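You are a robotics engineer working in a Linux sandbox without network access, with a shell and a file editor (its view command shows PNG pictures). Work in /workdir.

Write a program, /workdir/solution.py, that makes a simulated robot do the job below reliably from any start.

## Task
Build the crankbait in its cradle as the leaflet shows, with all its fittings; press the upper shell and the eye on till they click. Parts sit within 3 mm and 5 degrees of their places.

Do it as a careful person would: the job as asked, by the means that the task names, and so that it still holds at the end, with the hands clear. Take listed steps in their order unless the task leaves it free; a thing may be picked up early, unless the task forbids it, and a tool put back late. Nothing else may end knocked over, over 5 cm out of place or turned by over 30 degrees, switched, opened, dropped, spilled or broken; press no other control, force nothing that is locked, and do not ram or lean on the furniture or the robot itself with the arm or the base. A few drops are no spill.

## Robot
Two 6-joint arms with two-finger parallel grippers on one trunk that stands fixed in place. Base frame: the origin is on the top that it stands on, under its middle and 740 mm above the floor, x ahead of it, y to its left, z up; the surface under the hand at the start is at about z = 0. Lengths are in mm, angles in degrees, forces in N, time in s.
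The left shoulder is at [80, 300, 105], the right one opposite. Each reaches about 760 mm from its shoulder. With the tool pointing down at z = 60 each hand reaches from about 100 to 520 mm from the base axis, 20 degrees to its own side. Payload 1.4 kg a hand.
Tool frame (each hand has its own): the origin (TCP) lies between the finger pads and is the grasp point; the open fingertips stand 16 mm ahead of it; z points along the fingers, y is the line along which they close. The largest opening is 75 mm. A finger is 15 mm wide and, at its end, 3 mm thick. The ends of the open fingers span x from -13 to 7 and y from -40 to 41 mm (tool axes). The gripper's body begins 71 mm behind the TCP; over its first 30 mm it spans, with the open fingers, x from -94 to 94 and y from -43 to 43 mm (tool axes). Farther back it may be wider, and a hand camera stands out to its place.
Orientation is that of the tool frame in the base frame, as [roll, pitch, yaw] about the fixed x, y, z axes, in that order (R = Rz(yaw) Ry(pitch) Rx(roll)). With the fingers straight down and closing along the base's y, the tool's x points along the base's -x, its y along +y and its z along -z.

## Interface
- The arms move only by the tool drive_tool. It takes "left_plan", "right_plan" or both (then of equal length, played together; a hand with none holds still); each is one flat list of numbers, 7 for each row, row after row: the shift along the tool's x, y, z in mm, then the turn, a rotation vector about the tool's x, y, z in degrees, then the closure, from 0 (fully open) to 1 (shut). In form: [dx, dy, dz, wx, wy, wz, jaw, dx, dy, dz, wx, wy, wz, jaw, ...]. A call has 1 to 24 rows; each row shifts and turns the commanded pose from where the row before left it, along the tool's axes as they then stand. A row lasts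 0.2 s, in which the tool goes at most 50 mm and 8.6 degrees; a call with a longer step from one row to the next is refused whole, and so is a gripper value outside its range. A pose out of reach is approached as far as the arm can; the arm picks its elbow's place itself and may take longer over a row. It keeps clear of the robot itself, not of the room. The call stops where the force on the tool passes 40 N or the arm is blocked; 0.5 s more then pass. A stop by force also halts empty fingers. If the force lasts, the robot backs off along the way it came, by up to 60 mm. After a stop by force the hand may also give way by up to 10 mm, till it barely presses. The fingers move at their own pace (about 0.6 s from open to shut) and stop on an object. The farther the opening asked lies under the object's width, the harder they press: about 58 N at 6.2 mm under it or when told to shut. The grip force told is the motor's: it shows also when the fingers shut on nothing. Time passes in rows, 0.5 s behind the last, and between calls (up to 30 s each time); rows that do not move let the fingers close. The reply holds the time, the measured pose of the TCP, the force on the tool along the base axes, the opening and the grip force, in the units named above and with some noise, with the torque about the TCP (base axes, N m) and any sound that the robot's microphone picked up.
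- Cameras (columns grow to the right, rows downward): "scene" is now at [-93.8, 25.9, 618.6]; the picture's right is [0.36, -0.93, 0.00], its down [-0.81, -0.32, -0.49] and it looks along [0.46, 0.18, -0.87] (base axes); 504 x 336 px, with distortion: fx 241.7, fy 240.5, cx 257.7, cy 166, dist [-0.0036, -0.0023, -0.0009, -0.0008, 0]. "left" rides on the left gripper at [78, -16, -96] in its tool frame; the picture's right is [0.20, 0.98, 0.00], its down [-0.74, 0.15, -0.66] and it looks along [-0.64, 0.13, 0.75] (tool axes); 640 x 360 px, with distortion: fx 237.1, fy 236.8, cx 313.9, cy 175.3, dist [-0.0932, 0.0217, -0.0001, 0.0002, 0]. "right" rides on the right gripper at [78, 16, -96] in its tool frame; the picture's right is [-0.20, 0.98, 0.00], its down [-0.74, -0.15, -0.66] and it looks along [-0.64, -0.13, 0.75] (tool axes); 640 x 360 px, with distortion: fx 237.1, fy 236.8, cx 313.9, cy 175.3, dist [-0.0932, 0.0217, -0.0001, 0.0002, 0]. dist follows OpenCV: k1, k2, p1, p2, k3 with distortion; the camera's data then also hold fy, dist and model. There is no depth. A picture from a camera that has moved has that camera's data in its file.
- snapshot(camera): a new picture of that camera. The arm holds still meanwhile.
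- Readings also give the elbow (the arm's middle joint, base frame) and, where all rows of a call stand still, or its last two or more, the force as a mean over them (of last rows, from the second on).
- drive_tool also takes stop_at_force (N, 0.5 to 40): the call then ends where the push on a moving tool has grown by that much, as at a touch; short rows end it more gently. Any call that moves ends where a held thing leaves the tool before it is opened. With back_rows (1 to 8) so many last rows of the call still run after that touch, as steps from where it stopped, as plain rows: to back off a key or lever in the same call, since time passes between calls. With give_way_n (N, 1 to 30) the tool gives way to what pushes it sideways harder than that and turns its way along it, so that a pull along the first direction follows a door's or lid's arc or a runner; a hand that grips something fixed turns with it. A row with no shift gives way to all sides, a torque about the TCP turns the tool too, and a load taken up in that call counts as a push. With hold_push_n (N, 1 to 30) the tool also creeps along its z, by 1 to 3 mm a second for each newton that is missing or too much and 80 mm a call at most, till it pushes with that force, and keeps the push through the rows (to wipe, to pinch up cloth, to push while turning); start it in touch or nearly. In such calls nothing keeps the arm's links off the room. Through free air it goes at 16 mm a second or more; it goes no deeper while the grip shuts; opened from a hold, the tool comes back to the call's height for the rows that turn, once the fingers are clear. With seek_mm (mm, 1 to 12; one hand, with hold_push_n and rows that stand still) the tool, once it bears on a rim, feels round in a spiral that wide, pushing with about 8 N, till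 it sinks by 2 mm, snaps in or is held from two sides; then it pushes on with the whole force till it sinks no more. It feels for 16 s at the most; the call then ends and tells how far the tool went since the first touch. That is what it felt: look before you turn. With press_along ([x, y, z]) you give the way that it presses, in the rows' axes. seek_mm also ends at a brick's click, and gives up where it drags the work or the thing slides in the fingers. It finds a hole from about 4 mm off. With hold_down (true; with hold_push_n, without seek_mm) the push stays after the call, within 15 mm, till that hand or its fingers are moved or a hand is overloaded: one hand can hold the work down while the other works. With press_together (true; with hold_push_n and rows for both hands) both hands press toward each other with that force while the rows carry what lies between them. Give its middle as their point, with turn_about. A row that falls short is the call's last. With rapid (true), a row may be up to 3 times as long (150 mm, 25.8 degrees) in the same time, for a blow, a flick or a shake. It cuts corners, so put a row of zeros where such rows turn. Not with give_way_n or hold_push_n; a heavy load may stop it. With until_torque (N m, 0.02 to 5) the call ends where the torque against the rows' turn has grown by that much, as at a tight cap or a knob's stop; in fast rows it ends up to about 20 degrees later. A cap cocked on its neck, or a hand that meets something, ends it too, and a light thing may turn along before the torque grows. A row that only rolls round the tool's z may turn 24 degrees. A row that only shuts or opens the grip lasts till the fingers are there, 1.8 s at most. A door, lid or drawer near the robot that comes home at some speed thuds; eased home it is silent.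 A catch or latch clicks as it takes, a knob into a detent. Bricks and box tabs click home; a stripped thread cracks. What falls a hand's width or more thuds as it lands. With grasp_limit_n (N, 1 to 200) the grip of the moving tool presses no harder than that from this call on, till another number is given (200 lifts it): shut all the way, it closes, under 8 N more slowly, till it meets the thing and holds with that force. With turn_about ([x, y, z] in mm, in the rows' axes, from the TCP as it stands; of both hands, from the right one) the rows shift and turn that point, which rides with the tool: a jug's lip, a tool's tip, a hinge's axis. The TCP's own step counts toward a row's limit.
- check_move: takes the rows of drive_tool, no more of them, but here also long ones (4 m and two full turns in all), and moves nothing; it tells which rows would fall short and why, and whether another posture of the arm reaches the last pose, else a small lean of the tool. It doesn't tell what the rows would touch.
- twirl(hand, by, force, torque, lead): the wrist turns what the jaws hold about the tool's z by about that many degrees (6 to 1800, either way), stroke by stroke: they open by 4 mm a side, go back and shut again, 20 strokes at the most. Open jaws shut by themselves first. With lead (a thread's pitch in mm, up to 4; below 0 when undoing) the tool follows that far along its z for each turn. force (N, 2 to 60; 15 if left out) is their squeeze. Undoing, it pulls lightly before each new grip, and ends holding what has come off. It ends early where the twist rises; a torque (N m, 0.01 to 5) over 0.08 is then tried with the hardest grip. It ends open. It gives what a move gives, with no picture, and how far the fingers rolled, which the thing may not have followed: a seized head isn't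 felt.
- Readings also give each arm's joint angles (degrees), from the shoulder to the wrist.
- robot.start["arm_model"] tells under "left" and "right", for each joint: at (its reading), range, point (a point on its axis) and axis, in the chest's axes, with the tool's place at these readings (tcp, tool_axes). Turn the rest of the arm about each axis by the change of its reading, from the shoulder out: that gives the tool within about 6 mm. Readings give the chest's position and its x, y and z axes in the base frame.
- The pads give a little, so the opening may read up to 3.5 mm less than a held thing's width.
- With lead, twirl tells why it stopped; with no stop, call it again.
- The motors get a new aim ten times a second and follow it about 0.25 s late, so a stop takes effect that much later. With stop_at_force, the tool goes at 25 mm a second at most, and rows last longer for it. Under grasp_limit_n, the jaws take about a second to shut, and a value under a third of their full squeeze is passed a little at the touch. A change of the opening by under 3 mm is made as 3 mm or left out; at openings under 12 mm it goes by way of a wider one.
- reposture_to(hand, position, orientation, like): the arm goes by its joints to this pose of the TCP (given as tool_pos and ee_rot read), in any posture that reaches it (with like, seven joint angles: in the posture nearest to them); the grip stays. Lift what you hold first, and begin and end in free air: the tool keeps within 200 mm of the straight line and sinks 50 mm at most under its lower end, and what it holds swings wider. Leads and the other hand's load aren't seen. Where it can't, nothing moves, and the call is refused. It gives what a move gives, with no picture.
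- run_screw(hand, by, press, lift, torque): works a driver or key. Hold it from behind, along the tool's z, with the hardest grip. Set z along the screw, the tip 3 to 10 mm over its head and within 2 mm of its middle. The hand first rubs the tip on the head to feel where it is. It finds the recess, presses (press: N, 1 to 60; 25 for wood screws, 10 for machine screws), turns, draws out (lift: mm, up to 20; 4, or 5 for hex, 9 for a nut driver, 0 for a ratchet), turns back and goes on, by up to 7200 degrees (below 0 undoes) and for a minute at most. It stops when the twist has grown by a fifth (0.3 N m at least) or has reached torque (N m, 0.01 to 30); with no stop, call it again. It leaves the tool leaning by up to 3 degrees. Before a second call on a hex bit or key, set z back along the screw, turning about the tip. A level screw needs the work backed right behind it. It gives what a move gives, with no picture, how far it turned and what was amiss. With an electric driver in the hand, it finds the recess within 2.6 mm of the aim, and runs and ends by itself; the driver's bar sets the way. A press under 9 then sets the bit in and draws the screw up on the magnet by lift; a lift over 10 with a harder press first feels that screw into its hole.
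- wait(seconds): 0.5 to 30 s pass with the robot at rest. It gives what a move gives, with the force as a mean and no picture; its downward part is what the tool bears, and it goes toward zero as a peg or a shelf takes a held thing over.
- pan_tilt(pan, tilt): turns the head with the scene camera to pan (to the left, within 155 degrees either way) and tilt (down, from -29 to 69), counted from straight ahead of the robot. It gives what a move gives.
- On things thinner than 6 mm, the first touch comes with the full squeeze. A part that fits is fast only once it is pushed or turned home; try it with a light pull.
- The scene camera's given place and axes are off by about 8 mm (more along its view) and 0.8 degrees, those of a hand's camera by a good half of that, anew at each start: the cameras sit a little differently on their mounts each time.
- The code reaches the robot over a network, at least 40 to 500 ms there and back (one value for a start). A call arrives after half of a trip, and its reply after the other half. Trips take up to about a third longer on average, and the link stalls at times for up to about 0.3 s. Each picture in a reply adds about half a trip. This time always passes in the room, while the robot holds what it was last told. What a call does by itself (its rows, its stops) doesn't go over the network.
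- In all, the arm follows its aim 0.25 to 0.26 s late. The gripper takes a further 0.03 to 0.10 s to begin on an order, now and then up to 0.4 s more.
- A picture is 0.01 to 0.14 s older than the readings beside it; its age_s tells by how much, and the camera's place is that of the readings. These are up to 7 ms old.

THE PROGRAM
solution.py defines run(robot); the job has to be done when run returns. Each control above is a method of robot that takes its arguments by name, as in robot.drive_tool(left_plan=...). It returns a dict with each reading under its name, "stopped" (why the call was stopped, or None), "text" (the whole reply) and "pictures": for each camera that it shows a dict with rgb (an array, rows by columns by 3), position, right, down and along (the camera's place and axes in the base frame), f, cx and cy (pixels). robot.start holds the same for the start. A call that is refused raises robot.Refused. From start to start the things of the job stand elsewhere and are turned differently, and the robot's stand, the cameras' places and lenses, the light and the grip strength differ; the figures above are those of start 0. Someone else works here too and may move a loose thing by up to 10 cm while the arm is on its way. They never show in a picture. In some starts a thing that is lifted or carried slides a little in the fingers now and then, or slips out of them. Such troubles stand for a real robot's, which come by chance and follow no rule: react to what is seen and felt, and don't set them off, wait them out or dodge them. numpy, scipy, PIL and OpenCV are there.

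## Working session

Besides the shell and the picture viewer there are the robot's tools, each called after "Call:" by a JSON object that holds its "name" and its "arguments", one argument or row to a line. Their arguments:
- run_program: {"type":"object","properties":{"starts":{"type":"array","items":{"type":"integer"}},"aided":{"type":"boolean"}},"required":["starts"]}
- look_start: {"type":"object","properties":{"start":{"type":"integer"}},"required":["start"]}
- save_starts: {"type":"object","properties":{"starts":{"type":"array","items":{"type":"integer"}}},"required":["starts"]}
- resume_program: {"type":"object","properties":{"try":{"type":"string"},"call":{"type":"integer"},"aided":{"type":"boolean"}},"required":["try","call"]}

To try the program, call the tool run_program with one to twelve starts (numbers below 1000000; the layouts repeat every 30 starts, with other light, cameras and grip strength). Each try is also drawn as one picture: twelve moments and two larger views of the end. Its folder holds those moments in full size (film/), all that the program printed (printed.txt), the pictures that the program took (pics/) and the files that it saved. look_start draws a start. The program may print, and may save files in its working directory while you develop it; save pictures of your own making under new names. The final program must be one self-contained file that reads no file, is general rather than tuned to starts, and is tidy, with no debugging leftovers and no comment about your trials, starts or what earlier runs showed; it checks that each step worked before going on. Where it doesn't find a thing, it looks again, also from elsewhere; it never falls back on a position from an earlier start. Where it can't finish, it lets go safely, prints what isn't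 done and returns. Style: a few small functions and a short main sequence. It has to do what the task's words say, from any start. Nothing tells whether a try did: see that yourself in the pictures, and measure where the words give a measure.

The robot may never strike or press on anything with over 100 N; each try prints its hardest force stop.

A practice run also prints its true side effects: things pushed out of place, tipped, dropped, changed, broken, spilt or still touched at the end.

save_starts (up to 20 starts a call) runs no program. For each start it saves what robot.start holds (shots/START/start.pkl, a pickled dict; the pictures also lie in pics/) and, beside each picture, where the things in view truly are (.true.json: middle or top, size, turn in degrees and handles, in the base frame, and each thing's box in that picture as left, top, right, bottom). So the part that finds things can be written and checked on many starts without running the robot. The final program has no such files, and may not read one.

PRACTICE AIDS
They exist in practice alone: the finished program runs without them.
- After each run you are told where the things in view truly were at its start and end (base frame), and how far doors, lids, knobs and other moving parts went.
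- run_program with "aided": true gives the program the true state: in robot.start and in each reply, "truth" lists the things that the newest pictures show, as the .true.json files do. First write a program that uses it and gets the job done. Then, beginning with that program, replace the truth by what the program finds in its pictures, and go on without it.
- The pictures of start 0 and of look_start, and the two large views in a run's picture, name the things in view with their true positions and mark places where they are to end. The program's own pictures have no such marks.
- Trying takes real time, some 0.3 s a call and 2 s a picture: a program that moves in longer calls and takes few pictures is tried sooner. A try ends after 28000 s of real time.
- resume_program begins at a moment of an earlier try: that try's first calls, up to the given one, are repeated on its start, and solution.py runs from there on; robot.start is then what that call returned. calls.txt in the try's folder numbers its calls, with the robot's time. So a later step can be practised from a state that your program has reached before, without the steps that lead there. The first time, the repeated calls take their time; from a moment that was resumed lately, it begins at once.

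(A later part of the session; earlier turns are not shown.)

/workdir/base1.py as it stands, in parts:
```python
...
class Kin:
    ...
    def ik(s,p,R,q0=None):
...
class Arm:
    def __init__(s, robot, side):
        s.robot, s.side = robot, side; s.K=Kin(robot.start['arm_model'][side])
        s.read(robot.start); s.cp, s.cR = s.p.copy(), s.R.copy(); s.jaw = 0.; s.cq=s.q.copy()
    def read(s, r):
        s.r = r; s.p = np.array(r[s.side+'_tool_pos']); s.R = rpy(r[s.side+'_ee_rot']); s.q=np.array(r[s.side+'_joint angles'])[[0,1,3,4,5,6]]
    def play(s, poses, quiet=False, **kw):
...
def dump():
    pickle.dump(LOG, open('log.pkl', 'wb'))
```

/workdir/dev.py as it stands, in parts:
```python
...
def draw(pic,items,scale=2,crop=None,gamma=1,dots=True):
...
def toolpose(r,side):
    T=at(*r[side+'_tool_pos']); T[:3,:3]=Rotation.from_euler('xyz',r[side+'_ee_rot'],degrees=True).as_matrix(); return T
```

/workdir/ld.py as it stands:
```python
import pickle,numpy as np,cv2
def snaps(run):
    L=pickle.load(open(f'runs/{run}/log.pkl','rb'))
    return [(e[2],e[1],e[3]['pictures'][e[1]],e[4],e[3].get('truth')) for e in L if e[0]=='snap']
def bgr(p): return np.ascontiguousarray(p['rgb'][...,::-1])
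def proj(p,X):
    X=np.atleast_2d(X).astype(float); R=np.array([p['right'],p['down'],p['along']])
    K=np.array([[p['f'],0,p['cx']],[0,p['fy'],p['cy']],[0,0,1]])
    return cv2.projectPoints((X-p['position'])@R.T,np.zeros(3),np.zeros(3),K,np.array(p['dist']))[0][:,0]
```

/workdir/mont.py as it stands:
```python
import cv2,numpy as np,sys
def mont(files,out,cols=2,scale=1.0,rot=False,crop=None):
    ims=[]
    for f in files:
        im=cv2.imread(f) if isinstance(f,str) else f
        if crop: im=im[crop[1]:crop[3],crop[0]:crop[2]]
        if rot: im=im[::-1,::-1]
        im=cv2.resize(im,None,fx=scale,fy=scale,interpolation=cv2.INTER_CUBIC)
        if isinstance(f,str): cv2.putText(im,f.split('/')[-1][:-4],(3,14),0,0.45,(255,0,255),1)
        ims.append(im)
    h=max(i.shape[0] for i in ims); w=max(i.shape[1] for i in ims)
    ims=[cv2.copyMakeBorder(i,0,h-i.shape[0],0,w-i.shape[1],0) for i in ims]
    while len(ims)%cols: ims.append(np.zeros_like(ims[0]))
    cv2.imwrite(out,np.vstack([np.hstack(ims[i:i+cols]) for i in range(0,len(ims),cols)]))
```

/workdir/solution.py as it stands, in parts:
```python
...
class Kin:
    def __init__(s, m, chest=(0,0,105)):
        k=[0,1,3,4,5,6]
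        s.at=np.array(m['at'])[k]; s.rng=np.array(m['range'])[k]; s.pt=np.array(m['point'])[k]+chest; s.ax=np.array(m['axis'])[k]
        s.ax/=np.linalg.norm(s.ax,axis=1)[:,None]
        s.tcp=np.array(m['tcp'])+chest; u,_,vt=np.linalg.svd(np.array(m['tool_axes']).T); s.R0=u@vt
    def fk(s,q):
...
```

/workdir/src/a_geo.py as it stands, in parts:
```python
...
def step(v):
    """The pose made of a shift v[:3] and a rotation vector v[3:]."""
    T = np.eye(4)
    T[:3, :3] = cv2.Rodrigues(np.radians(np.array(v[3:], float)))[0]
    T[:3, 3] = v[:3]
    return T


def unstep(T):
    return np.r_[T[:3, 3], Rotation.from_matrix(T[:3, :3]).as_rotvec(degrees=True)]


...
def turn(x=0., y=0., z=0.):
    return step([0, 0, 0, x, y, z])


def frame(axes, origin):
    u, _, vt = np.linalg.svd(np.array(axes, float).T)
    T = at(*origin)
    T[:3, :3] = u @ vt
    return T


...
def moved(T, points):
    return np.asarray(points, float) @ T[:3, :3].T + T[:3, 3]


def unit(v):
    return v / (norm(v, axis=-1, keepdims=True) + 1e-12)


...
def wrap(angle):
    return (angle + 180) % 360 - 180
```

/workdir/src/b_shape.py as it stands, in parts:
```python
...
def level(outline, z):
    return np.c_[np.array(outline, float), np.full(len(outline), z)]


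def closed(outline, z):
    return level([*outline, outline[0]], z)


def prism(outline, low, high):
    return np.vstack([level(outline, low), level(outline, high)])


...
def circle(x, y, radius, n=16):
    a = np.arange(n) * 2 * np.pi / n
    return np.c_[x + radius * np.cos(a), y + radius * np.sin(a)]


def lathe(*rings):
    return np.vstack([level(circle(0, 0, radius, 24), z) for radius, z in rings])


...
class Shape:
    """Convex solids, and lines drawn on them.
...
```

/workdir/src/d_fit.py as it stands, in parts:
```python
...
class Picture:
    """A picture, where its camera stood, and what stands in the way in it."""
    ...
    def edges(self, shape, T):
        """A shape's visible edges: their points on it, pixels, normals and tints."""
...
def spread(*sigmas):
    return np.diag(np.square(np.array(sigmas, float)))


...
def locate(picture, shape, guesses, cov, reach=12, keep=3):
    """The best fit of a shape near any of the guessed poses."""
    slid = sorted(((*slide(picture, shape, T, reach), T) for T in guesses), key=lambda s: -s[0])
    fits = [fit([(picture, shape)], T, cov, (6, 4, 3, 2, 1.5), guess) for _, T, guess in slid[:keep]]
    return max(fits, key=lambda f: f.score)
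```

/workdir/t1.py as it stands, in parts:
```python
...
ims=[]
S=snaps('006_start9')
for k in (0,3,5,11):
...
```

View /workdir/v/a.png

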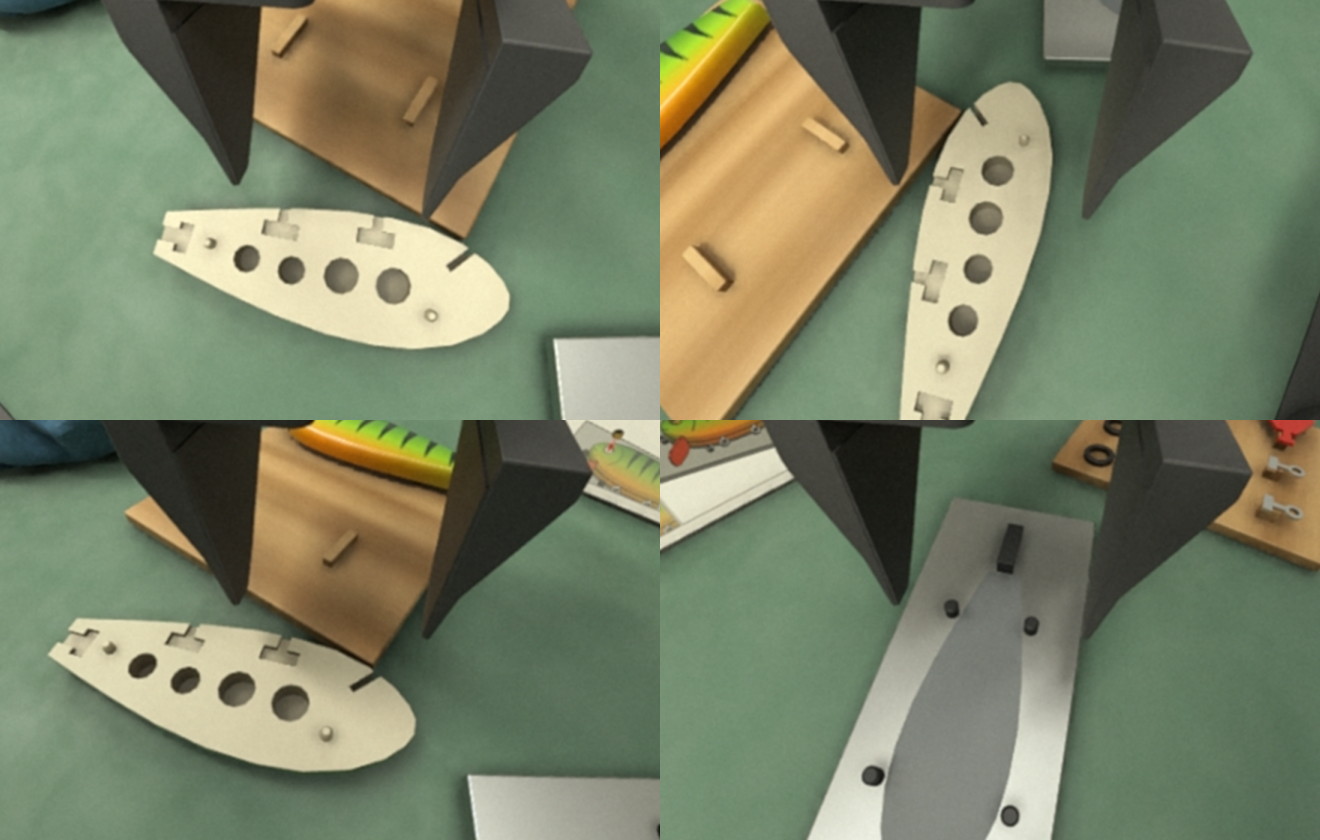

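```bash
cd /workdir; cat > src/c_models.py <<'E'


# ---------------------------------------------------------------- the things

ANY, DARKER, LIGHTER = (0, 0, 0), (-1, -1, -1), (1, 1, 1)
FLANK = np.array([(-80, 3), (-77, 8), (-70, 14.5), (-58, 21), (-42, 25.5), (-25, 27), (-5, 26.5),
                  (17, 23.6), (38, 19.6), (58, 15.2), (80, 10)])
OUTLINE = np.vstack([FLANK * (1, -1), FLANK[::-1]])
POCKETS = [(-30, 2, 7.6), (-7, 2, 7.6), (15, 4, 6.1), (36, 3, 6.1)]
RECESSES = [(-19, -16.9), (24, -12.4)]
SLIT = at(-52.4, -9.3, 0, 225)
SOCKET = (-60.5, 4)


def half_width(x):
    return np.interp(x, *FLANK.T)


def belly(x0, x1):
    return [(x, -half_width(x)) for x in (x0, *(x for x in FLANK[:, 0] if x0 < x < x1), x1)]


def lower_shell():
    """Origin in the middle of the flat face; x toward the tail, the belly at -y."""
    rim = [(-80, 3), *belly(-80, -63.5)], [*belly(-60.5, -21.5)]
    for (x, y), end in zip(RECESSES, (21.5, 80)):
        rim[1].extend((x + u, y + v) for u, v in [(-2.5, -3.5), (-8.5, -3.5), (-8.5, 3.5),
                                                  (8.5, 3.5), (8.5, -3.5), (2.5, -3.5)])
        rim[1].extend(belly(x + 2.5, end))
    tail = [(80, 3.5), (71.5, 3.5), (71.5, 7), (64.5, 7)]
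    rim[1].extend([*np.array(tail) * (1, -1), *tail[::-1], *FLANK[::-1]])
    slit = moved(SLIT, level([(11, -1.75), (0, -1.75), (0, 1.75), (11, 1.75)], 0))
    lines = [level(r, 0) for r in rim] + [slit] + [closed(circle(*p)[::-1], 0) for p in POCKETS]
    pegs = [prism(circle(x, y, 2.5, 8), 0, 5) for x, y in [(-48, 11), (54, 0)]]
    return Shape([prism(OUTLINE, -14, 0), *pegs], lines=[(line, (-.6, -.6, -1)) for line in lines], gap=1.5)


def upper_shell():
    """Origin in the middle of the flat face, which lies downward."""
    body = np.vstack([prism(OUTLINE, 0, 7.6), level(OUTLINE * (.996, .972), 11.5), level(OUTLINE * (.96, .885), 14)])
    lines = [(closed(circle(*SOCKET, 6.5, 24), 14), (-.5, 1, -.5))]
    for x in -28 + 18.1 * np.arange(6):
        y = .8 * half_width(x)
        lines += [(level([(x + 3, -6), (x + 1.9, 0), (x + 1.9 + .098 * y, y)], 14), (.3, 1, 0)),
                  (level([(x - 1 - .156 * y, y), (x - 1, 0), (x + 1.1, -6)], 14), (.3, 1, 0))]
    return Shape([body], ANY, lines, gap=2)


def cradle():
    """Origin on the table under the shell's middle."""
    pins = [prism(circle(x, y, 4, 12), 10, 18) for x, y in
            [(-84.5, 0), (-40, 30.5), (-40, -30.5), (48, 22.2), (48, -22.2)]]
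    lines = [(closed(box(-112, 135.5, -49, 49), 10), (-1, 0, -.6)), (closed(OUTLINE, 10), ANY)]
    return Shape([*pins, prism(box(80.7, 111, -5, 5), 10, 21)], LIGHTER, lines, gap=2.5)


def hanger():
    """Origin under the middle of the T head; the ring lies toward -y."""
    turns = np.radians(np.linspace(-19, -341, 18))
    ring = np.c_[6.1 * np.sin(turns), 6.1 * np.cos(turns) - 17.5]
    rim = [*ring, (2, -3), (8, -3), (8, 3), (-8, 3), (-8, -3), (-2, -3)]
    solids = [prism(p, 0, 2.5) for p in (box(-8, 8, -3, 3), box(-2, 2, -13, 0), ring)]
    lines = closed(rim, 2.5), closed(circle(0, -17.5, 3.5)[::-1], 2.5)
    return Shape(solids, lines=[(line, (-.3, -.5, -1)) for line in lines], gap=.7)


def fin():
    """Origin under the front of the T head; the blade lies toward +x."""
    blades = [[(17, -side), (17, 8 * side), (45, 22 * side), (59, 22 * side), (49, 0)] for side in (1, -1)]
    return Shape([prism(p, 0, 3) for p in (box(0, 6, -6.5, 6.5), box(1, 18, -3, 3), *blades)], (-.28, 1, 0))


def lip():
    """Stands on edge; origin in the middle of the tab's end, the blade toward +x."""
    half = np.array([(15.3, 10.8), (21, 14), (40, 14), (46, 9.8), (48, 0)])
    plates = box(0, 17, -10.8, 10.8), [*half, *half * (1, -1)]
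    return Shape([prism(p, -1.4, 1.4)[:, [0, 2, 1]] for p in plates], (-.42, 1, .5))


def eye():
    body = lathe((4.7, 0), (5.9, 2), (6, 4.5), (5.7, 7), (4.3, 8))
    return Shape([body], (-.2, -.5, 1), [(closed(circle(0, 0, 3.3), 8), (1, 1, 0))], gap=.7)


def slug(radius, tint):
    """A weight or rattle; origin in the middle of its foot."""
    return Shape([lathe((radius - 1, 0), (radius, 1), (radius, 19), (radius - 1, 20))], tint, gap=.8)


def fingers(opening):
    """The two fingers, in the tool frame."""
    cuts = [(16, 7, -4.5, 0, 0, 2.8), (-9, 6.4, -27, .8, 1.2, 7.7), (-30, 6.5, -47, 1.6, 2.4, 16.2)]
    solids = []
    for side in (1, -1):
        rings = [[(x, side * (opening / 2 + y), z) for x, y in [(near, a), (near, thick), (far, b), (far, b + 2)]]
                 for z, near, far, a, b, thick in cuts]
        solids += [rings[0] + rings[1], rings[1] + rings[2]]
    return Shape(solids, ANY, gap=1.5)


def palm(opening):
    """What of the hand lies behind the fingers and may stand in a picture."""
    return Shape([[(x, side * (opening / 2 + y), z) for z, far, thick in [(-29, -47, 17), (-46, -70, 30), (-75, -70, 30)]
                   for x in (9, far) for y in (0, thick)] for side in (1, -1)] + [prism(box(-94, 9, -50, 50), -100, -44)])


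LOWER, UPPER, CRADLE, HANGER, FIN, LIP, EYE = lower_shell(), upper_shell(), cradle(), hanger(), fin(), lip(), eye()
WEIGHT, RATTLE = slug(7, LIGHTER), slug(5.5, (-.5, 0, 1))
BOARD = Shape([prism(box(-90, 90, -100, 100), 0, 11)], lines=[(closed(box(-89.5, 89.5, -99.5, 99.5), 11.7), (-1, 0, 0))], gap=3)
ON_BOARD = {'front hanger': at(-66, -52, 22.3), 'rear hanger': at(-16, -52, 22.3), 'lip': at(-75, 6, 26),
            'fin': at(21, -60, 22), 'eye': at(45, 10, 18)}
E
cat >> dev.py <<'E'
def placed(shape,T):
    s=Shape([moved(T,x) for x in shape.solids],shape.tint,gap=shape.gap); s.marks=[(moved(T,p),w@T[:3,:3].T,t) for p,w,t in shape.marks]; return s
def picture(s):
    pic=Picture(s[2]); T=toolpose(s[3],s[1]); o=s[3][s[1]+'_opening']; pic.screens=[(fingers(o),T,5),(palm(o),T,5)]; return pic
E
cat > k1.py <<'E'
from dev import *
S=snaps('006_start9'); obs=[]
SH={'front hanger':HANGER,'rear hanger':HANGER,'lip':LIP,'fin':FIN,'eye':EYE}
BO=[BOARD]+[placed(SH[k],T) for k,T in ON_BOARD.items()]
ims=[]
for i,s in enumerate(S):
    pic=picture(s)
    for name,shapes,B in [('lower',[LOWER],at(236,297,14,113)),('upper',[UPPER],at(427,348,18,-88)),('cradle',[CRADLE],at(290,66,0,-57)@at(-12)),('board',BO,at(307,-206,0,-73))]:
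        if norm(B[:3,3]-pic.eye)>330 or len(pic.edges(shapes[0],B)[0])<60: continue
        f=locate(pic,shapes[0],[B@turn(z=a) for a in(-3,0,3)],spread(15,15,10,4,4,4),reach=30)
        f=fit([(pic,k) for k in shapes],f.T,spread(15,15,10,4,4,4),(6,4,3,2,1.5),B)
        print(i,s[1],s[0],name,round(f.score,2),f.count,unstep(inv(B)@f.T),np.sqrt(np.diag(f.cov)))
        if f.score>.6: obs.append((i,s[1],name,B,f.T,f.cov,pic.camera,s[3]))
        if i in(0,5,11,13) and name==s[0]: ims.append(draw(pic,[(shapes[0],f.T)],1.5,((320,140),440,280)))
pickle.dump(obs,open('obs.pkl','wb')); mont(ims,'v/a.png',2)
E
rm -f v/a.png; time python3 k1.py
```

```text
0 left lower lower 0.99 470 [ 6.78  2.42 -4.2   1.89 -2.59 -0.92] [0.04 0.03 0.07 0.46 0.09 0.02]
0 left lower cradle 0.96 89 [-12.88  -3.21 -10.54  -0.72   4.08  -1.42] [0.68 0.21 0.32 0.63 0.44 0.09]
1 left lower lower 0.99 442 [ 5.48 -4.38 -2.93  0.95 -3.1  -1.32] [0.04 0.02 0.12 0.4  0.12 0.03]
1 left lower cradle 0.81 253 [ -9.28   1.51 -13.23  -0.51   3.33  -1.9 ] [0.24 0.13 0.23 0.15 0.08 0.05]
2 left lower lower 0.99 378 [ 4.35  7.01 -6.93  2.15 -2.37 -0.69] [0.04 0.03 0.09 0.47 0.17 0.03]
2 left lower upper 0.94 104 [  0.8   -7.65 -17.61  -4.44   1.3    0.25] [0.08 0.67 0.55 0.5  0.35 0.47]
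3 left lower lower 0.99 411 [ 1.18 -7.98 -2.86 -0.15 -3.18 -1.18] [0.04 0.02 0.12 0.39 0.14 0.04]
3 left lower upper 0.96 270 [ 0.16  9.44 -5.8  -1.46  3.4  -0.22] [0.05 0.31 0.19 0.14 0.16 0.26]
4 left lower lower 0.99 414 [  0.67   9.59 -11.09   2.37  -1.63  -0.44] [0.04 0.03 0.1  0.45 0.15 0.03]
4 left lower upper 0.83 79 [ 7.15 -8.42 -6.76 -5.99  0.54  0.38] [3.74 6.05 5.41 1.   1.22 1.42]
5 left lower lower 0.99 482 [ 6.92 -3.64 -5.59  1.05 -2.81 -0.43] [0.04 0.03 0.09 0.18 0.09 0.04]
6 left lower lower 0.99 469 [ 5.77 -0.76 -8.51  1.87 -2.61 -0.19] [0.03 0.03 0.09 0.16 0.07 0.04]
7 left lower lower 0.99 482 [ 7.52 -5.39 -7.58  1.13 -2.76  0.36] [0.04 0.07 0.08 0.09 0.09 0.08]
8 left upper lower 0.99 441 [ 3.56  8.44 -2.57  2.33 -1.98 -0.31] [0.06 0.24 0.22 0.09 0.12 0.14]
8 left upper upper 0.96 310 [  1.45  -9.29 -13.19  -4.05   1.44   0.12] [0.04 0.07 0.14 0.62 0.18 0.05]
9 left upper upper 0.95 299 [-3.06  6.02 -9.45 -2.75  2.08  1.1 ] [0.04 0.12 0.08 0.14 0.08 0.12]
10 left cradle lower 0.98 403 [ 7.48 -2.25  2.16  0.47 -2.69 -0.88] [0.46 0.06 0.37 0.25 0.1  0.05]
10 left cradle cradle 0.95 487 [-9.46  0.93 -8.17  0.05  2.68 -1.3 ] [0.05 0.02 0.06 0.11 0.05 0.02]
11 left cradle cradle 0.96 324 [-1.08 11.08 -2.9   1.4   2.05 -1.41] [0.06 0.03 0.12 0.19 0.12 0.03]
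12 left cradle cradle 0.98 311 [ 4.88  9.72 -0.32  1.92  1.49 -1.5 ] [0.06 0.02 0.09 0.18 0.08 0.02]
13 left cradle cradle 0.94 446 [ 6.7   6.56 -2.08  2.07  0.85 -1.12] [0.06 0.02 0.05 0.1  0.05 0.02]
14 left cradle lower 0.95 209 [  3.4  -13.1    3.12  -0.89  -1.89   0.22] [0.56 0.52 0.33 0.14 0.16 0.31]
14 left cradle cradle 0.92 413 [-1.19 14.72 -4.49  1.5   1.72 -0.24] [0.05 0.08 0.07 0.05 0.04 0.04]
14 left cradle board 0.69 194 [-15.13   7.5   -9.84   0.55   1.81  -0.33] [0.53 0.44 0.43 0.1  0.18 0.21]
15 left jaw upper 0.74 229 [ -7.23   0.34 -11.86   9.19  -0.74  -0.04] [0.21 0.49 0.79 0.96 0.54 0.37]
15 left jaw cradle 0.87 130 [-13.04   4.85  -9.07  -0.94   3.28  -0.52] [0.71 0.39 0.64 1.25 0.37 0.06]
16 left jaw upper 0.9 169 [ -8.51   1.03 -10.39  -2.75   2.31   0.31] [0.16 0.76 0.74 0.82 0.53 0.49]
16 left jaw cradle 0.89 131 [-13.07   4.94  -9.21  -0.59   3.34  -0.54] [0.74 0.4  0.67 1.26 0.36 0.06]
17 left jaw upper 0.88 91 [-11.78   4.09 -15.24  -2.81   1.95  -0.72] [1.37 2.16 2.65 1.1  1.13 0.94]
17 left jaw cradle 0.88 134 [-13.24   5.09  -9.41  -0.12   3.38  -0.53] [0.81 0.43 0.68 1.28 0.37 0.07]
18 left jaw upper 0.69 148 [ -2.03 -12.13   3.68  -9.63  -2.03  -4.87] [0.21 0.52 0.46 0.5  0.39 0.46]
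18 left jaw cradle 0.88 135 [-13.41   5.26  -9.32   0.49   3.59  -0.61] [0.77 0.42 0.66 1.26 0.38 0.07]
19 right hook hanger cradle 0.93 127 [  8.99 -18.11  -7.81  -4.61  -1.87  -0.95] [1.8  1.99 1.61 0.52 0.39 0.42]
19 right hook hanger board 0.88 711 [ 6.38 -7.23 -2.52 -2.74 -1.85  0.09] [0.04 0.03 0.11 0.08 0.04 0.02]
20 right hook hanger board 0.78 498 [ -0.06  -5.65 -10.3   -3.38  -0.32  -0.39] [0.06 0.05 0.13 0.06 0.11 0.03]
21 right hook hanger board 0.83 468 [13.71  1.89 -1.37 -1.27 -2.61  0.03] [0.04 0.05 0.09 0.04 0.07 0.03]
22 right hook hanger board 0.78 925 [ 11.52   1.19 -10.8   -1.76  -2.21  -1.25] [0.05 0.07 0.05 0.04 0.03 0.03]
23 right hook hanger board 0.84 659 [ 4.6  -8.08 -4.06 -3.08 -1.56  0.22] [0.03 0.04 0.13 0.1  0.04 0.02]
24 right hook hanger board 0.84 666 [ -1.65  -6.23 -10.1   -3.39  -0.54  -0.37] [0.02 0.03 0.05 0.04 0.05 0.02]
25 right hook hanger board 0.66 648 [12.24  0.56 -4.74 -1.55 -2.33  0.09] [0.02 0.04 0.05 0.03 0.04 0.02]
26 right hook hanger board 0.85 807 [  8.31  -0.25 -14.02  -2.3   -1.57  -1.17] [0.05 0.06 0.05 0.04 0.03 0.04]
27 right diving lip cradle 0.95 204 [  4.52 -12.59  -8.75  -3.81  -0.91  -0.01] [0.28 0.3  0.33 0.15 0.17 0.11]
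27 right diving lip board 0.18 764 [ 5.73  0.43  0.13 -2.87 -1.54  0.16] [0.04 0.08 0.12 0.09 0.09 0.05]
28 right diving lip board 0.87 782 [ 0.14 -5.88 -6.18 -3.1  -0.95 -0.45] [0.03 0.02 0.06 0.04 0.05 0.02]
29 right diving lip board 0.92 422 [12.65  0.46 -1.7  -1.5  -2.23 -0.01] [0.05 0.04 0.08 0.05 0.07 0.03]
30 right diving lip cradle 0.91 340 [ 12.79  -1.49 -20.19  -2.35  -1.49  -1.95] [0.19 0.44 0.22 0.09 0.08 0.15]
30 right diving lip board 0.86 844 [  8.86   0.26 -10.35  -2.07  -1.91  -1.22] [0.03 0.03 0.03 0.03 0.02 0.02]
31 right tail fin board 0.7 769 [ 2.42 -9.51 -5.33 -3.07 -1.31  0.3 ] [0.03 0.03 0.09 0.08 0.05 0.02]
32 right tail fin board 0.9 433 [-4.67 -6.3  -9.17 -3.43  0.11 -0.4 ] [0.04 0.03 0.07 0.04 0.07 0.03]
33 right tail fin board 0.69 599 [10.18 -0.94 -7.97 -1.91 -1.8   0.06] [0.03 0.04 0.09 0.04 0.09 0.03]
34 right tail fin board 0.89 848 [  5.02  -1.51 -15.12  -2.62  -0.83  -1.04] [0.03 0.05 0.04 0.03 0.03 0.03]
35 right lure eye board 0.19 525 [ 6.79  0.17 -1.26 -3.05  0.38  0.39] [0.1  0.08 0.07 0.11 0.14 0.05]
36 right lure eye board 0.97 408 [-1.06 -7.19 -4.87 -3.34 -0.48 -0.38] [0.04 0.04 0.06 0.05 0.05 0.04]
37 right lure eye board 0.87 503 [10.74 -0.38 -4.07 -1.91 -1.97  0.19] [0.03 0.02 0.05 0.04 0.07 0.02]
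38 right lure eye board 0.84 764 [  4.93  -0.68 -12.63  -2.5   -1.14  -1.11] [0.02 0.03 0.03 0.03 0.02 0.02]
real	0m22.712s
user	0m22.709s
sys	0m0.514s
```

View /workdir/v/a.png

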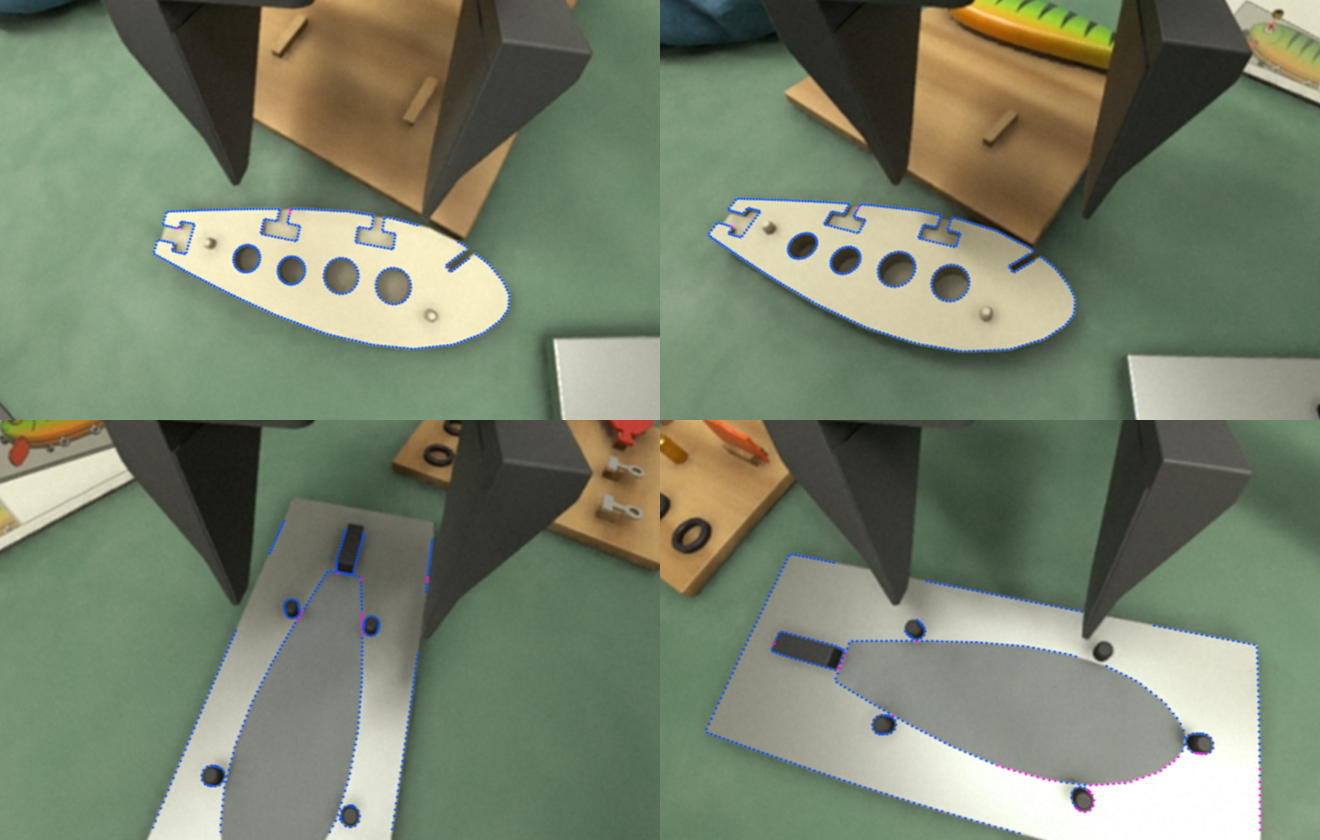

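```bash
cd /workdir; cat > k2.py <<'E'
from dev import *
from base1 import Kin
obs=pickle.load(open('obs.pkl','rb')); d=pickle.load(open('shots/9/start.pkl','rb'))
for side in('right','left'):
  K=Kin(d['arm_model'][side]); O=[o for o in obs if o[1]==side and np.sqrt(np.trace(o[5][:3,:3]))<.5 and o[0] not in(15,16,17,18)]
  names=sorted({o[2] for o in O})
  def fk(q):
    p,R,A,P=K.fk(q); T=at(*p); T[:3,:3]=R; return T,A,P
  for mode in('mount','offset','sag','sag+play'):
    def res(x,show=False):
        out=[];E=[]
        for i,_,name,B,T,cov,cam,r in O:
            q=np.array(r[side+'_joint angles'])[[0,1,3,4,5,6]]; F,A,P=fk(q)
            com=moved(F,(-30,0,-110)); tq=np.cross(A,com-P)[:,2]/300; te=np.cross(A[1],P[2]-P[1])[2]/300
            dq=np.zeros(6)
            if mode!='mount': dq=x[6:12].copy()
            if 'sag' in mode: dq=dq+x[12:18]*tq; dq[1]+=x[18]*te
            if 'play' in mode: dq=dq+x[19:25]*np.tanh(tq*50)
            C=fk(q+dq)[0]@inv(F)@cam@step(x[:6]); k=25+3*names.index(name)
            e=unstep(inv(B@at(x[k],x[k+1],0,x[k+2]))@C@inv(cam)@T); E.append(e)
            out.append(np.linalg.solve(np.linalg.cholesky(cov+spread(.3,.3,.3,.1,.1,.1)),e))
        if show: print(side,mode,'rms',np.sqrt(np.mean(np.square(E),0))); return np.array(E)
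        return np.r_[np.concatenate(out),x/sig]
    sig=np.r_[2.3,2.6,5.2,.4,.4,.4,[2]*6,[3]*7,[1]*6,[.5,.5,.4]*len(names)]
    x=least_squares(res,0*sig).x; E=res(x,True); print('   ',x[:6],x[6:12],x[12:19],x[19:25],x[25:])
  print(E)
E
python3 k2.py
```

```text
right mount rms [2.09 1.45 2.02 1.32 0.97 0.22]
    [-0.36  4.44 -3.33 -1.96  1.01  1.48] [-0. -0.  0. -0.  0. -0.] [ 0. -0.  0.  0.  0. -0.  0.] [-0. -0.  0. -0.  0.  0.] [ 3.86  1.3  -0.85]
right offset rms [0.53 0.32 0.5  0.22 0.2  0.23]
    [ 0.48 10.12 -8.21 -0.08  0.36  0.37] [ 0.15 -0.32  1.23 -3.5  -0.94 -0.14] [-0. -0.  0.  0.  0.  0. -0.] [ 0. -0.  0. -0. -0. -0.] [-0.55  7.42 -0.15]
right sag rms [0.66 0.37 0.32 0.09 0.2  0.21]
    [ 0.42  9.97 -8.01  0.14  0.33  0.35] [ 0.18 -2.2   3.39 -3.36 -0.92 -0.11] [ 0.   -1.81  2.46 -3.25 -4.04  3.5   1.29] [-0.  0.  0.  0. -0. -0.] [-0.45  5.98 -0.15]
right sag+play rms [0.56 0.26 0.33 0.09 0.21 0.17]
    [ 0.37  9.7  -7.88  0.2   0.32  0.29] [ 0.16 -1.79  2.66 -3.32 -0.94 -0.11] [-0.   -1.78  2.45 -4.86  0.06  0.23  1.21] [ 0.    0.45 -0.67  0.19 -0.28  1.33] [-0.42  5.87 -0.08]
[[ 0.36  0.31  0.19  0.04  0.07  0.09]
 [-0.17  0.19 -0.75 -0.18  0.69 -0.11]
 [ 0.96  0.14  0.34 -0.19  0.12  0.2 ]
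 [ 0.7   0.17 -0.1   0.01  0.31 -0.28]
 [-0.58  0.26  0.1  -0.08  0.02  0.2 ]
 [-0.06  0.03 -0.4  -0.06 -0.1  -0.13]
 [ 0.15  0.13 -0.13 -0.06  0.15  0.22]
 [-0.18  0.22  0.06 -0.02  0.27 -0.15]
 [ 0.43  0.39  0.07  0.03 -0.05 -0.19]
 [ 0.24  0.37  0.32 -0.13  0.17  0.19]
 [ 0.71 -0.19 -0.13 -0.07  0.12 -0.23]
 [-1.41 -0.07  0.    0.12 -0.2   0.15]
 [-0.87  0.06 -0.7  -0.13 -0.16 -0.18]
 [-0.33  0.44  0.12  0.09  0.12  0.2 ]
 [ 0.05  0.4   0.24  0.03  0.04  0.01]
 [-0.04 -0.19  0.02 -0.07 -0.02  0.07]
 [-0.29 -0.22  0.62 -0.01 -0.04  0.02]
 [-0.01 -0.32 -0.19 -0.07  0.02 -0.06]]
left mount rms [1.46 1.68 3.37 1.14 1.65 0.31]
    [-2.78  0.18 -7.66 -0.98 -1.03 -1.99] [-0. -0. -0.  0.  0.  0.] [-0.  0. -0.  0. -0.  0.  0.] [ 0.  0.  0. -0. -0.  0.] [ 0.03  3.53 -0.   -0.65 -0.21  0.61  1.06  1.05  0.97]
left offset rms [0.71 0.55 1.4  0.53 0.32 0.2 ]
    [ -2.76   3.24 -12.65  -0.34  -0.11  -0.03] [-0.89 -0.35  1.44 -2.84 -2.19  0.1 ] [ 0. -0. -0.  0. -0.  0. -0.] [ 0. -0.  0.  0. -0.  0.] [ 4.11  3.35  0.03 -3.45 -1.9   0.66  1.11  2.93  1.1 ]
left sag rms [0.58 0.52 1.05 0.6  0.22 0.19]
    [ -3.07   3.28 -10.93  -0.09  -0.1    0.04] [-0.93 -2.48  2.58 -2.51 -2.2   0.03] [ 0.   -1.44  1.05 -2.7  -0.68  1.04 -0.15] [ 0. -0.  0. -0. -0. -0.] [ 2.59  3.22 -0.06 -3.14 -1.15  0.6   1.34  1.54  1.06]
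left sag+play rms [0.54 0.5  1.03 0.59 0.21 0.15]
    [ -3.06   3.36 -11.31  -0.09  -0.09   0.05] [-0.93 -1.98  2.16 -2.61 -2.21 -0.03] [-0.   -1.53  1.17 -3.6  -0.33  0.68  0.01] [-0.    0.5  -0.54  0.14 -0.03  3.78] [ 2.67  3.26 -0.1  -3.1  -1.05  0.54  1.33  1.52  1.02]
[[-0.07 -0.39 -0.11 -0.08 -0.03  0.18]
 [ 0.09 -0.2   0.01 -0.04 -0.01 -0.22]
 [-0.75 -0.17  0.77 -0.06  0.12 -0.15]
 [-0.24  0.54  0.39 -0.49 -0.37  0.11]
 [ 0.45  0.12 -0.29 -0.12  0.2  -0.25]
 [-0.15  1.57 -1.52 -0.3   0.21  0.23]
 [-0.38  0.32 -0.76 -0.7  -0.18  0.08]
 [ 0.29 -0.24  0.12 -0.13  0.05 -0.16]
 [-0.52 -0.06 -0.38 -0.3  -0.22  0.09]
 [-0.73 -0.33 -0.45 -0.41  0.16 -0.04]
 [-0.07 -0.23  0.87  0.56  0.01  0.25]
 [-0.75 -0.04 -2.73 -1.69  0.21  0.2 ]
 [ 1.3  -0.73 -1.14 -0.88  0.29  0.04]
 [ 0.38 -0.09  1.1  -0.6  -0.03  0.13]
 [ 0.49  0.58  0.74 -0.51 -0.03 -0.15]
 [ 0.85  0.41  0.6  -0.5  -0.08 -0.03]
 [-0.18  0.26  0.88 -0.56 -0.45  0.03]
 [-0.2   0.15  1.64 -0.32 -0.35  0.03]]
```

```bash
cd /workdir; cat > k3.py <<'E'
from dev import *
from base1 import Kin
for run,st in(('006_start9',9),('007_start10',10)):
  L=pickle.load(open(f'runs/{run}/log.pkl','rb')); d=pickle.load(open(f'shots/{st}/start.pkl','rb'))
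  for side in('left','right'):
    K=Kin(d['arm_model'][side]); M=[e for e in L if e[0]=='move' and e[1]==side]
    Q=[];C=[];TQ=[]
    for _,_,cp,cR,cq,r in M:
        T=toolpose(r,side); q=K.ik(T[:3,3],T[:3,:3],cq)[0]; Q.append(q);C.append(cq); p,R,A,P=K.fk(q); TQ.append(np.cross(A,moved(T,(-30,0,-110))-P)[:,2]/300)
    Q=np.array(Q);C=np.array(C);TQ=np.array(TQ); D=np.diff(Q,axis=0); E=(Q-C)[1:]
    print(run,side,len(Q))
    for j in range(6):
      for lo,hi in((.12,1),(3,999)):
        k=(abs(D[:,j])>lo)&(abs(D[:,j])<hi)&(abs(E).max(1)<4)
        if k.sum()<5: continue
        A=np.c_[np.ones(k.sum()),-np.sign(D[k,j]),TQ[1:][k,j]]; x=np.linalg.lstsq(A.T@A+np.diag([0,0,.01]),A.T@E[k,j],rcond=None)[0]
        print('  j',j,(lo,hi),k.sum(),'const,band,sag',x,'rms %.2f'%np.std(E[k,j]-A@x))
print(K.rng,K.pt,K.ax,K.at,K.tcp)
E
python3 k3.py
```

```text
006_start9 left 112
  j 0 (0.12, 1) 15 const,band,sag [0.13 0.13 0.  ] rms 0.14
  j 0 (3, 999) 18 const,band,sag [0.02 0.22 0.  ] rms 0.10
  j 1 (0.12, 1) 15 const,band,sag [3.44 0.75 3.08] rms 0.12
  j 1 (3, 999) 17 const,band,sag [0.14 0.67 0.15] rms 0.15
  j 2 (0.12, 1) 30 const,band,sag [-0.45  0.55 -0.96] rms 0.14
  j 2 (3, 999) 17 const,band,sag [-0.12  0.63 -0.53] rms 0.19
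  j 3 (0.12, 1) 19 const,band,sag [-0.21  0.48  0.57] rms 0.09
  j 3 (3, 999) 14 const,band,sag [-0.27  0.53  0.98] rms 0.12
  j 4 (3, 999) 17 const,band,sag [-0.01  0.54  0.27] rms 0.10
  j 5 (0.12, 1) 11 const,band,sag [0.05 0.29 0.  ] rms 0.20
  j 5 (3, 999) 18 const,band,sag [0.06 0.46 0.  ] rms 0.12
006_start9 right 25
  j 0 (3, 999) 17 const,band,sag [0.  0.2 0. ] rms 0.09
  j 1 (3, 999) 17 const,band,sag [-0.51  0.73 -0.54] rms 0.20
  j 2 (3, 999) 17 const,band,sag [0.44 0.47 0.47] rms 0.18
  j 3 (3, 999) 12 const,band,sag [-0.01  0.5  -0.36] rms 0.17
  j 4 (3, 999) 14 const,band,sag [-0.03  0.55 -0.54] rms 0.09
  j 5 (3, 999) 16 const,band,sag [ 0.11  0.52 -0.01] rms 0.18
007_start10 left 26
  j 0 (3, 999) 14 const,band,sag [-0.01  0.34  0.  ] rms 0.09
  j 1 (3, 999) 10 const,band,sag [ 0.14  0.62 -0.04] rms 0.14
  j 2 (3, 999) 12 const,band,sag [0.48 0.36 0.77] rms 0.21
  j 3 (0.12, 1) 7 const,band,sag [0.15 0.31 0.76] rms 0.31
  j 3 (3, 999) 7 const,band,sag [ 0.12  0.57 -0.86] rms 0.06
  j 4 (0.12, 1) 8 const,band,sag [-0.09  0.03  2.29] rms 0.31
  j 4 (3, 999) 5 const,band,sag [0.09 0.6  0.39] rms 0.05
  j 5 (3, 999) 15 const,band,sag [-0.08  0.48 -0.04] rms 0.16
007_start10 right 13
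[[-148.  173.]
 [ -88.  118.]
 [   2.  175.]
 [ -88.   88.]
 [   2.  178.]
 [-118.  118.]] [[  60.  -300.    64.1]
 [  80.  -299.8  105. ]
 [ 195.8 -298.7  342.3]
 [ 447.4 -296.2  360.5]
 [ 485.1 -295.9  285.5]
 [ 444.8 -295.8  251.2]] [[ 0.    0.    1.  ]
 [-0.01  1.    0.  ]
 [-0.01  1.    0.  ]
 [-0.01  1.    0.  ]
 [-1.   -0.01  0.02]
 [-0.02  0.01 -1.  ]] [ 0.56 26.02 73.6  81.76 89.26  0.65] [ 397.6 -294.1  121.3]
```

```bash
cd /workdir; cat > k4.py <<'E'
from dev import *
d=pickle.load(open('shots/9/start.pkl','rb'))
S=snaps('006_start9')
for side,idx in(('left',[0,15,16,17]),('right',[19,23,28])):
    M=inv(toolpose(d,side))@Picture(d['pictures'][side]).camera
    V=[(Picture(S[i][2],M),fingers(S[i][3][side+'_opening'])) for i in idx]
    print([S[i][3][side+'_opening'] for i in idx])
    cov=spread(4,4,4,.4,.4,.4)
    f=locate(*V[0],[np.eye(4)],cov,reach=14); f=fit(V,f.T,cov,(5,4,3,2,1.5),np.eye(4))
    print(side,f.score,unstep(inv(M)@inv(f.T)@M),np.sqrt(np.diag(f.cov)))
    print([unstep(inv(M)@inv(toolpose(S[i][3],side))@Picture(S[i][2]).camera) for i in idx])
E
python3 k4.py
```

```text
[74.9, 60.2, 38.1, 15.0]
left 0.593225972080714 [-3.59 -1.56 -9.71 -0.81  0.28 -0.13] [0.06 0.03 0.1  0.06 0.11 0.06]
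[array([ 0.37,  0.14,  0.44,  0.06, -0.01, -0.05]), array([-0.01,  0.16, -0.48,  0.06, -0.01, -0.02]), array([ 0.1 ,  0.1 , -0.48,  0.02, -0.01, -0.04]), array([ 0.37,  0.22, -0.11,  0.11, -0.06,  0.01])]
[74.9, 74.9, 74.9]
right 0.6338370166420337 [-0.51  5.4  -4.46 -0.33  0.55 -0.05] [0.05 0.07 0.1  0.1  0.09 0.14]
[array([-0.26, -0.18,  0.01,  0.03,  0.02, -0.08]), array([ 0.4 , -0.06,  0.58,  0.24, -0.04, -0.26]), array([-0.74, -0.1 , -0.31,  0.09, -0.03, -0.08])]
```

```bash
cd /workdir; cat > src/e_arm.py <<'E'


# ---------------------------------------------------------------- the arms

DOWN = turn(y=180)


def hand(x, y, z, yaw=0., lean=0.):
    """A tool pose with the fingers down, leaning toward the heading yaw."""
    return at(x, y, z, yaw) @ turn(y=-lean) @ DOWN


class Linkage:
    """An arm's joints. Angles and poses may come in stacks."""

    def __init__(self, model, chest):
        used = [0, 1, 3, 4, 5, 6]
        self.rest, self.range, axes, points = (np.array(model[k], float)[used] for k in ('at', 'range', 'axis', 'point'))
        self.axes, self.points = unit(axes), points + chest
        self.tool = frame(model['tool_axes'], np.add(model['tcp'], chest))
        self.twists = np.zeros((6, 4, 4))
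        self.twists[:, :3, :3] = np.cross(np.eye(3), self.axes[:, None])
        self.twists[:, :3, 3] = np.cross(self.points, self.axes)

    def chain(self, q):
        """The tool's pose, and each joint's axis and place."""
        a = np.radians(q - self.rest)[..., None, None]
        links = np.eye(4) + np.sin(a) * self.twists + (1 - np.cos(a)) * (self.twists @ self.twists)
        for j in range(1, 6):
            links[..., j, :, :] = links[..., j - 1, :, :] @ links[..., j, :, :]
        axes, points = ((links[..., :3, :3] @ v[..., None])[..., 0] for v in (self.axes, self.points))
        return links[..., 5, :, :] @ self.tool, axes, points + links[..., :3, 3]

    def pose(self, q):
        return self.chain(q)[0]

    def solve(self, T, q=None):
        """The angles for a pose, and how many degrees they keep from their limits."""
        if q is None:
            q = np.zeros(T.shape[:-2] + (6,)) + (0, 45, 80, 50, 90, 0)
            out = T[..., :3, 3] - 150 * T[..., :3, 2] - self.points[0]
            q[..., 0] = np.degrees(np.arctan2(out[..., 1], out[..., 0]))
            q[..., 5] = wrap(q[..., 0] - np.degrees(np.arctan2(-T[..., 0, 1], T[..., 1, 1])))
        for _ in range(25):
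            now, axes, points = self.chain(q)
            twist = np.cross(now[..., :3, :3], T[..., :3, :3], axis=-2).sum(-1) / 2
            miss = np.concatenate([T[..., :3, 3] - now[..., :3, 3], 200 * twist], -1)
            if abs(miss).max() < .005:
                break
            J = np.concatenate([np.cross(axes, now[..., None, :3, 3] - points), 200 * axes], -1)
            change = np.degrees(np.linalg.solve(J @ J.swapaxes(-1, -2) + 30 * np.eye(6), J @ miss[..., None]))[..., 0]
            q = q + change * 25 / np.maximum(25, abs(change).max(-1, keepdims=True))
            q[..., 2] = np.maximum(q[..., 2], 16)
        room = np.minimum(q - self.range[:, 0], self.range[:, 1] - q).min(-1)
        return q, np.where(abs(miss).max(-1) < .3, np.minimum(room, (q[..., 2] - 20) / 2), -99)
E
cat > x_common.py <<'E'


import pickle
np.set_printoptions(precision=2,suppress=True,linewidth=160)
LOG=[]
def toolpose(r,side):
    T=at(*r[side+'_tool_pos']); T[:3,:3]=Rotation.from_euler('xyz',r[side+'_ee_rot'],degrees=True).as_matrix(); return T
class XArm:
    def __init__(s,robot,side):
        s.robot,s.side=robot,side; s.K=Linkage(robot.start['arm_model'][side],robot.start['chest position']); s.read(robot.start); s.cq=s.q.copy(); s.jaw=0.
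    def read(s,r):
        s.r=r; s.T=toolpose(r,s.side); s.q=s.K.solve(s.T,np.array(r[s.side+'_joint angles'])[[0,1,3,4,5,6]])[0]
    def play(s,qs,tag='',**kw):
        P=s.K.pose(np.array([s.cq,*qs])); rows=[[*unstep(inv(a)@b),s.jaw] for a,b in zip(P,P[1:])]
        for k in range(0,len(rows),24): r=s.robot.drive_tool(**{s.side+'_plan':[float(x) for row in rows[k:k+24] for x in row]},**kw)
        s.cq=np.array(qs[-1]); s.read(r); LOG.append(('move',s.side,tag,s.cq,s.q,{k:v for k,v in r.items() if k!='truth'})); return r
    def path(s,q):
        n=1
        while True:
            qs=np.linspace(s.cq,q,n+1); P=s.K.pose(qs); D=np.array([unstep(inv(a)@b) for a,b in zip(P,P[1:])])
            if norm(D[:,:3],axis=1).max()<40 and norm(D[:,3:],axis=1).max()<8: return list(qs[1:])
            n+=1
    def go(s,T,tag='',tail=()):
        q,m=s.K.solve(T)
        if m<2: return None
        return s.play(s.path(q)+[q+d for d in tail],tag)
    def snap(s,tag=''):
        r=s.robot.snapshot(camera=s.side); LOG.append(('snap',s.side,tag,r,{k:v for k,v in s.r.items() if k!='truth'})); return r
def dump(): pickle.dump(LOG,open('log.pkl','wb'))
E
cat > x1.py <<'E'
def run(robot):
    L=XArm(robot,'left'); rng=np.random.default_rng(0)
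    t={t['name']:t for t in robot.start['truth']}['lure cradle']; c=np.array([*t['centre'][:2],10.])
    M=inv(L.T)@Picture(robot.start['pictures']['left']).camera
    L.go(hand(330,250,140))
    B=np.array([.3,.7,.55,.5,.55,.5])
    def dith(hi,lo,n,hold): return [B*a*(-1)**k for k,a in enumerate(np.linspace(hi,lo,n)) for _ in range(hold)]+[0*B]
    T0=hand(c[0]+20,c[1]-10,60,-40,10); L.go(T0)
    modes={'plain':[],'d1':dith(1.6,.6,8,1),'d2':dith(1.4,.6,8,2),'d3':dith(2.4,.8,12,1),'d4':dith(2,1,6,1),'d5':dith(1.6,.6,16,1)}
    for name,tail in modes.items():
        E=[]
        for k in range(10):
            T=at(*rng.normal(0,2.5,3))@T0@turn(*rng.normal(0,.5,3)); L.go(T,name,tail); E.append(np.r_[L.T[:3,3]-T[:3,3],L.q-L.cq])
            if name in('plain','d3'): L.snap(name)
        print(name,np.mean(E,0),np.std(E,0))
    n=0
    while n<26:
        R=hand(0,0,0,rng.uniform(-150,70),rng.uniform(-30,25))@turn(x=rng.uniform(-15,15))
        cam=R@M; d=unit(cam[:3,2]-.3*cam[:3,1]); T=at(*(c+[*rng.normal(0,20,2),0]-rng.uniform(170,260)*d-cam[:3,3]))@R
        if T[2,3]<70 or T[0,3]>440 or L.K.solve(T)[1]<4: continue
        L.go(at(0,0,0)@T,'cal',modes['d3'] if n%2 else []); L.snap('cal'); n+=1
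    L.go(hand(300,200,120,-20))
    for j in(.2,.5,.75):
        L.jaw=j; L.play([L.cq]*3); L.snap('jaw')
    dump()
E
cat > mk.sh <<'E'
#!/bin/bash
# mk.sh exp.py : experiment build; mk.sh : final build
if [ -n "$1" ]; then cat src/[a-y]_*.py x_common.py "$@" > solution.py; else cat src/[a-z]_*.py > solution.py; fi
python3 -c "import ast;ast.parse(open('solution.py').read())"
E
chmod +x mk.sh; ./mk.sh x1.py; python3 - <<'E'
from dev import *
d=pickle.load(open('shots/9/start.pkl','rb')); K=Linkage(d['arm_model']['left'],d['chest position'])
import time
T=np.array([hand(290,66,60,y,l) for y in range(-180,180,10) for l in range(-35,36,5)]); t=time.time(); q,m=K.solve(T); print(time.time()-t,(m>0).mean(),abs(K.pose(q)-T)[m>0].max())
t=time.time(); print(K.solve(hand(290,66,60,-40,10)),time.time()-t)
E
```

```text
0.1243143081665039 0.40555555555555556 2.9183411243138835e-10
(array([ 45.26,  14.01, 102.78,  53.25,  90.91,   5.19]), array(34.75)) 0.0035872459411621094
```

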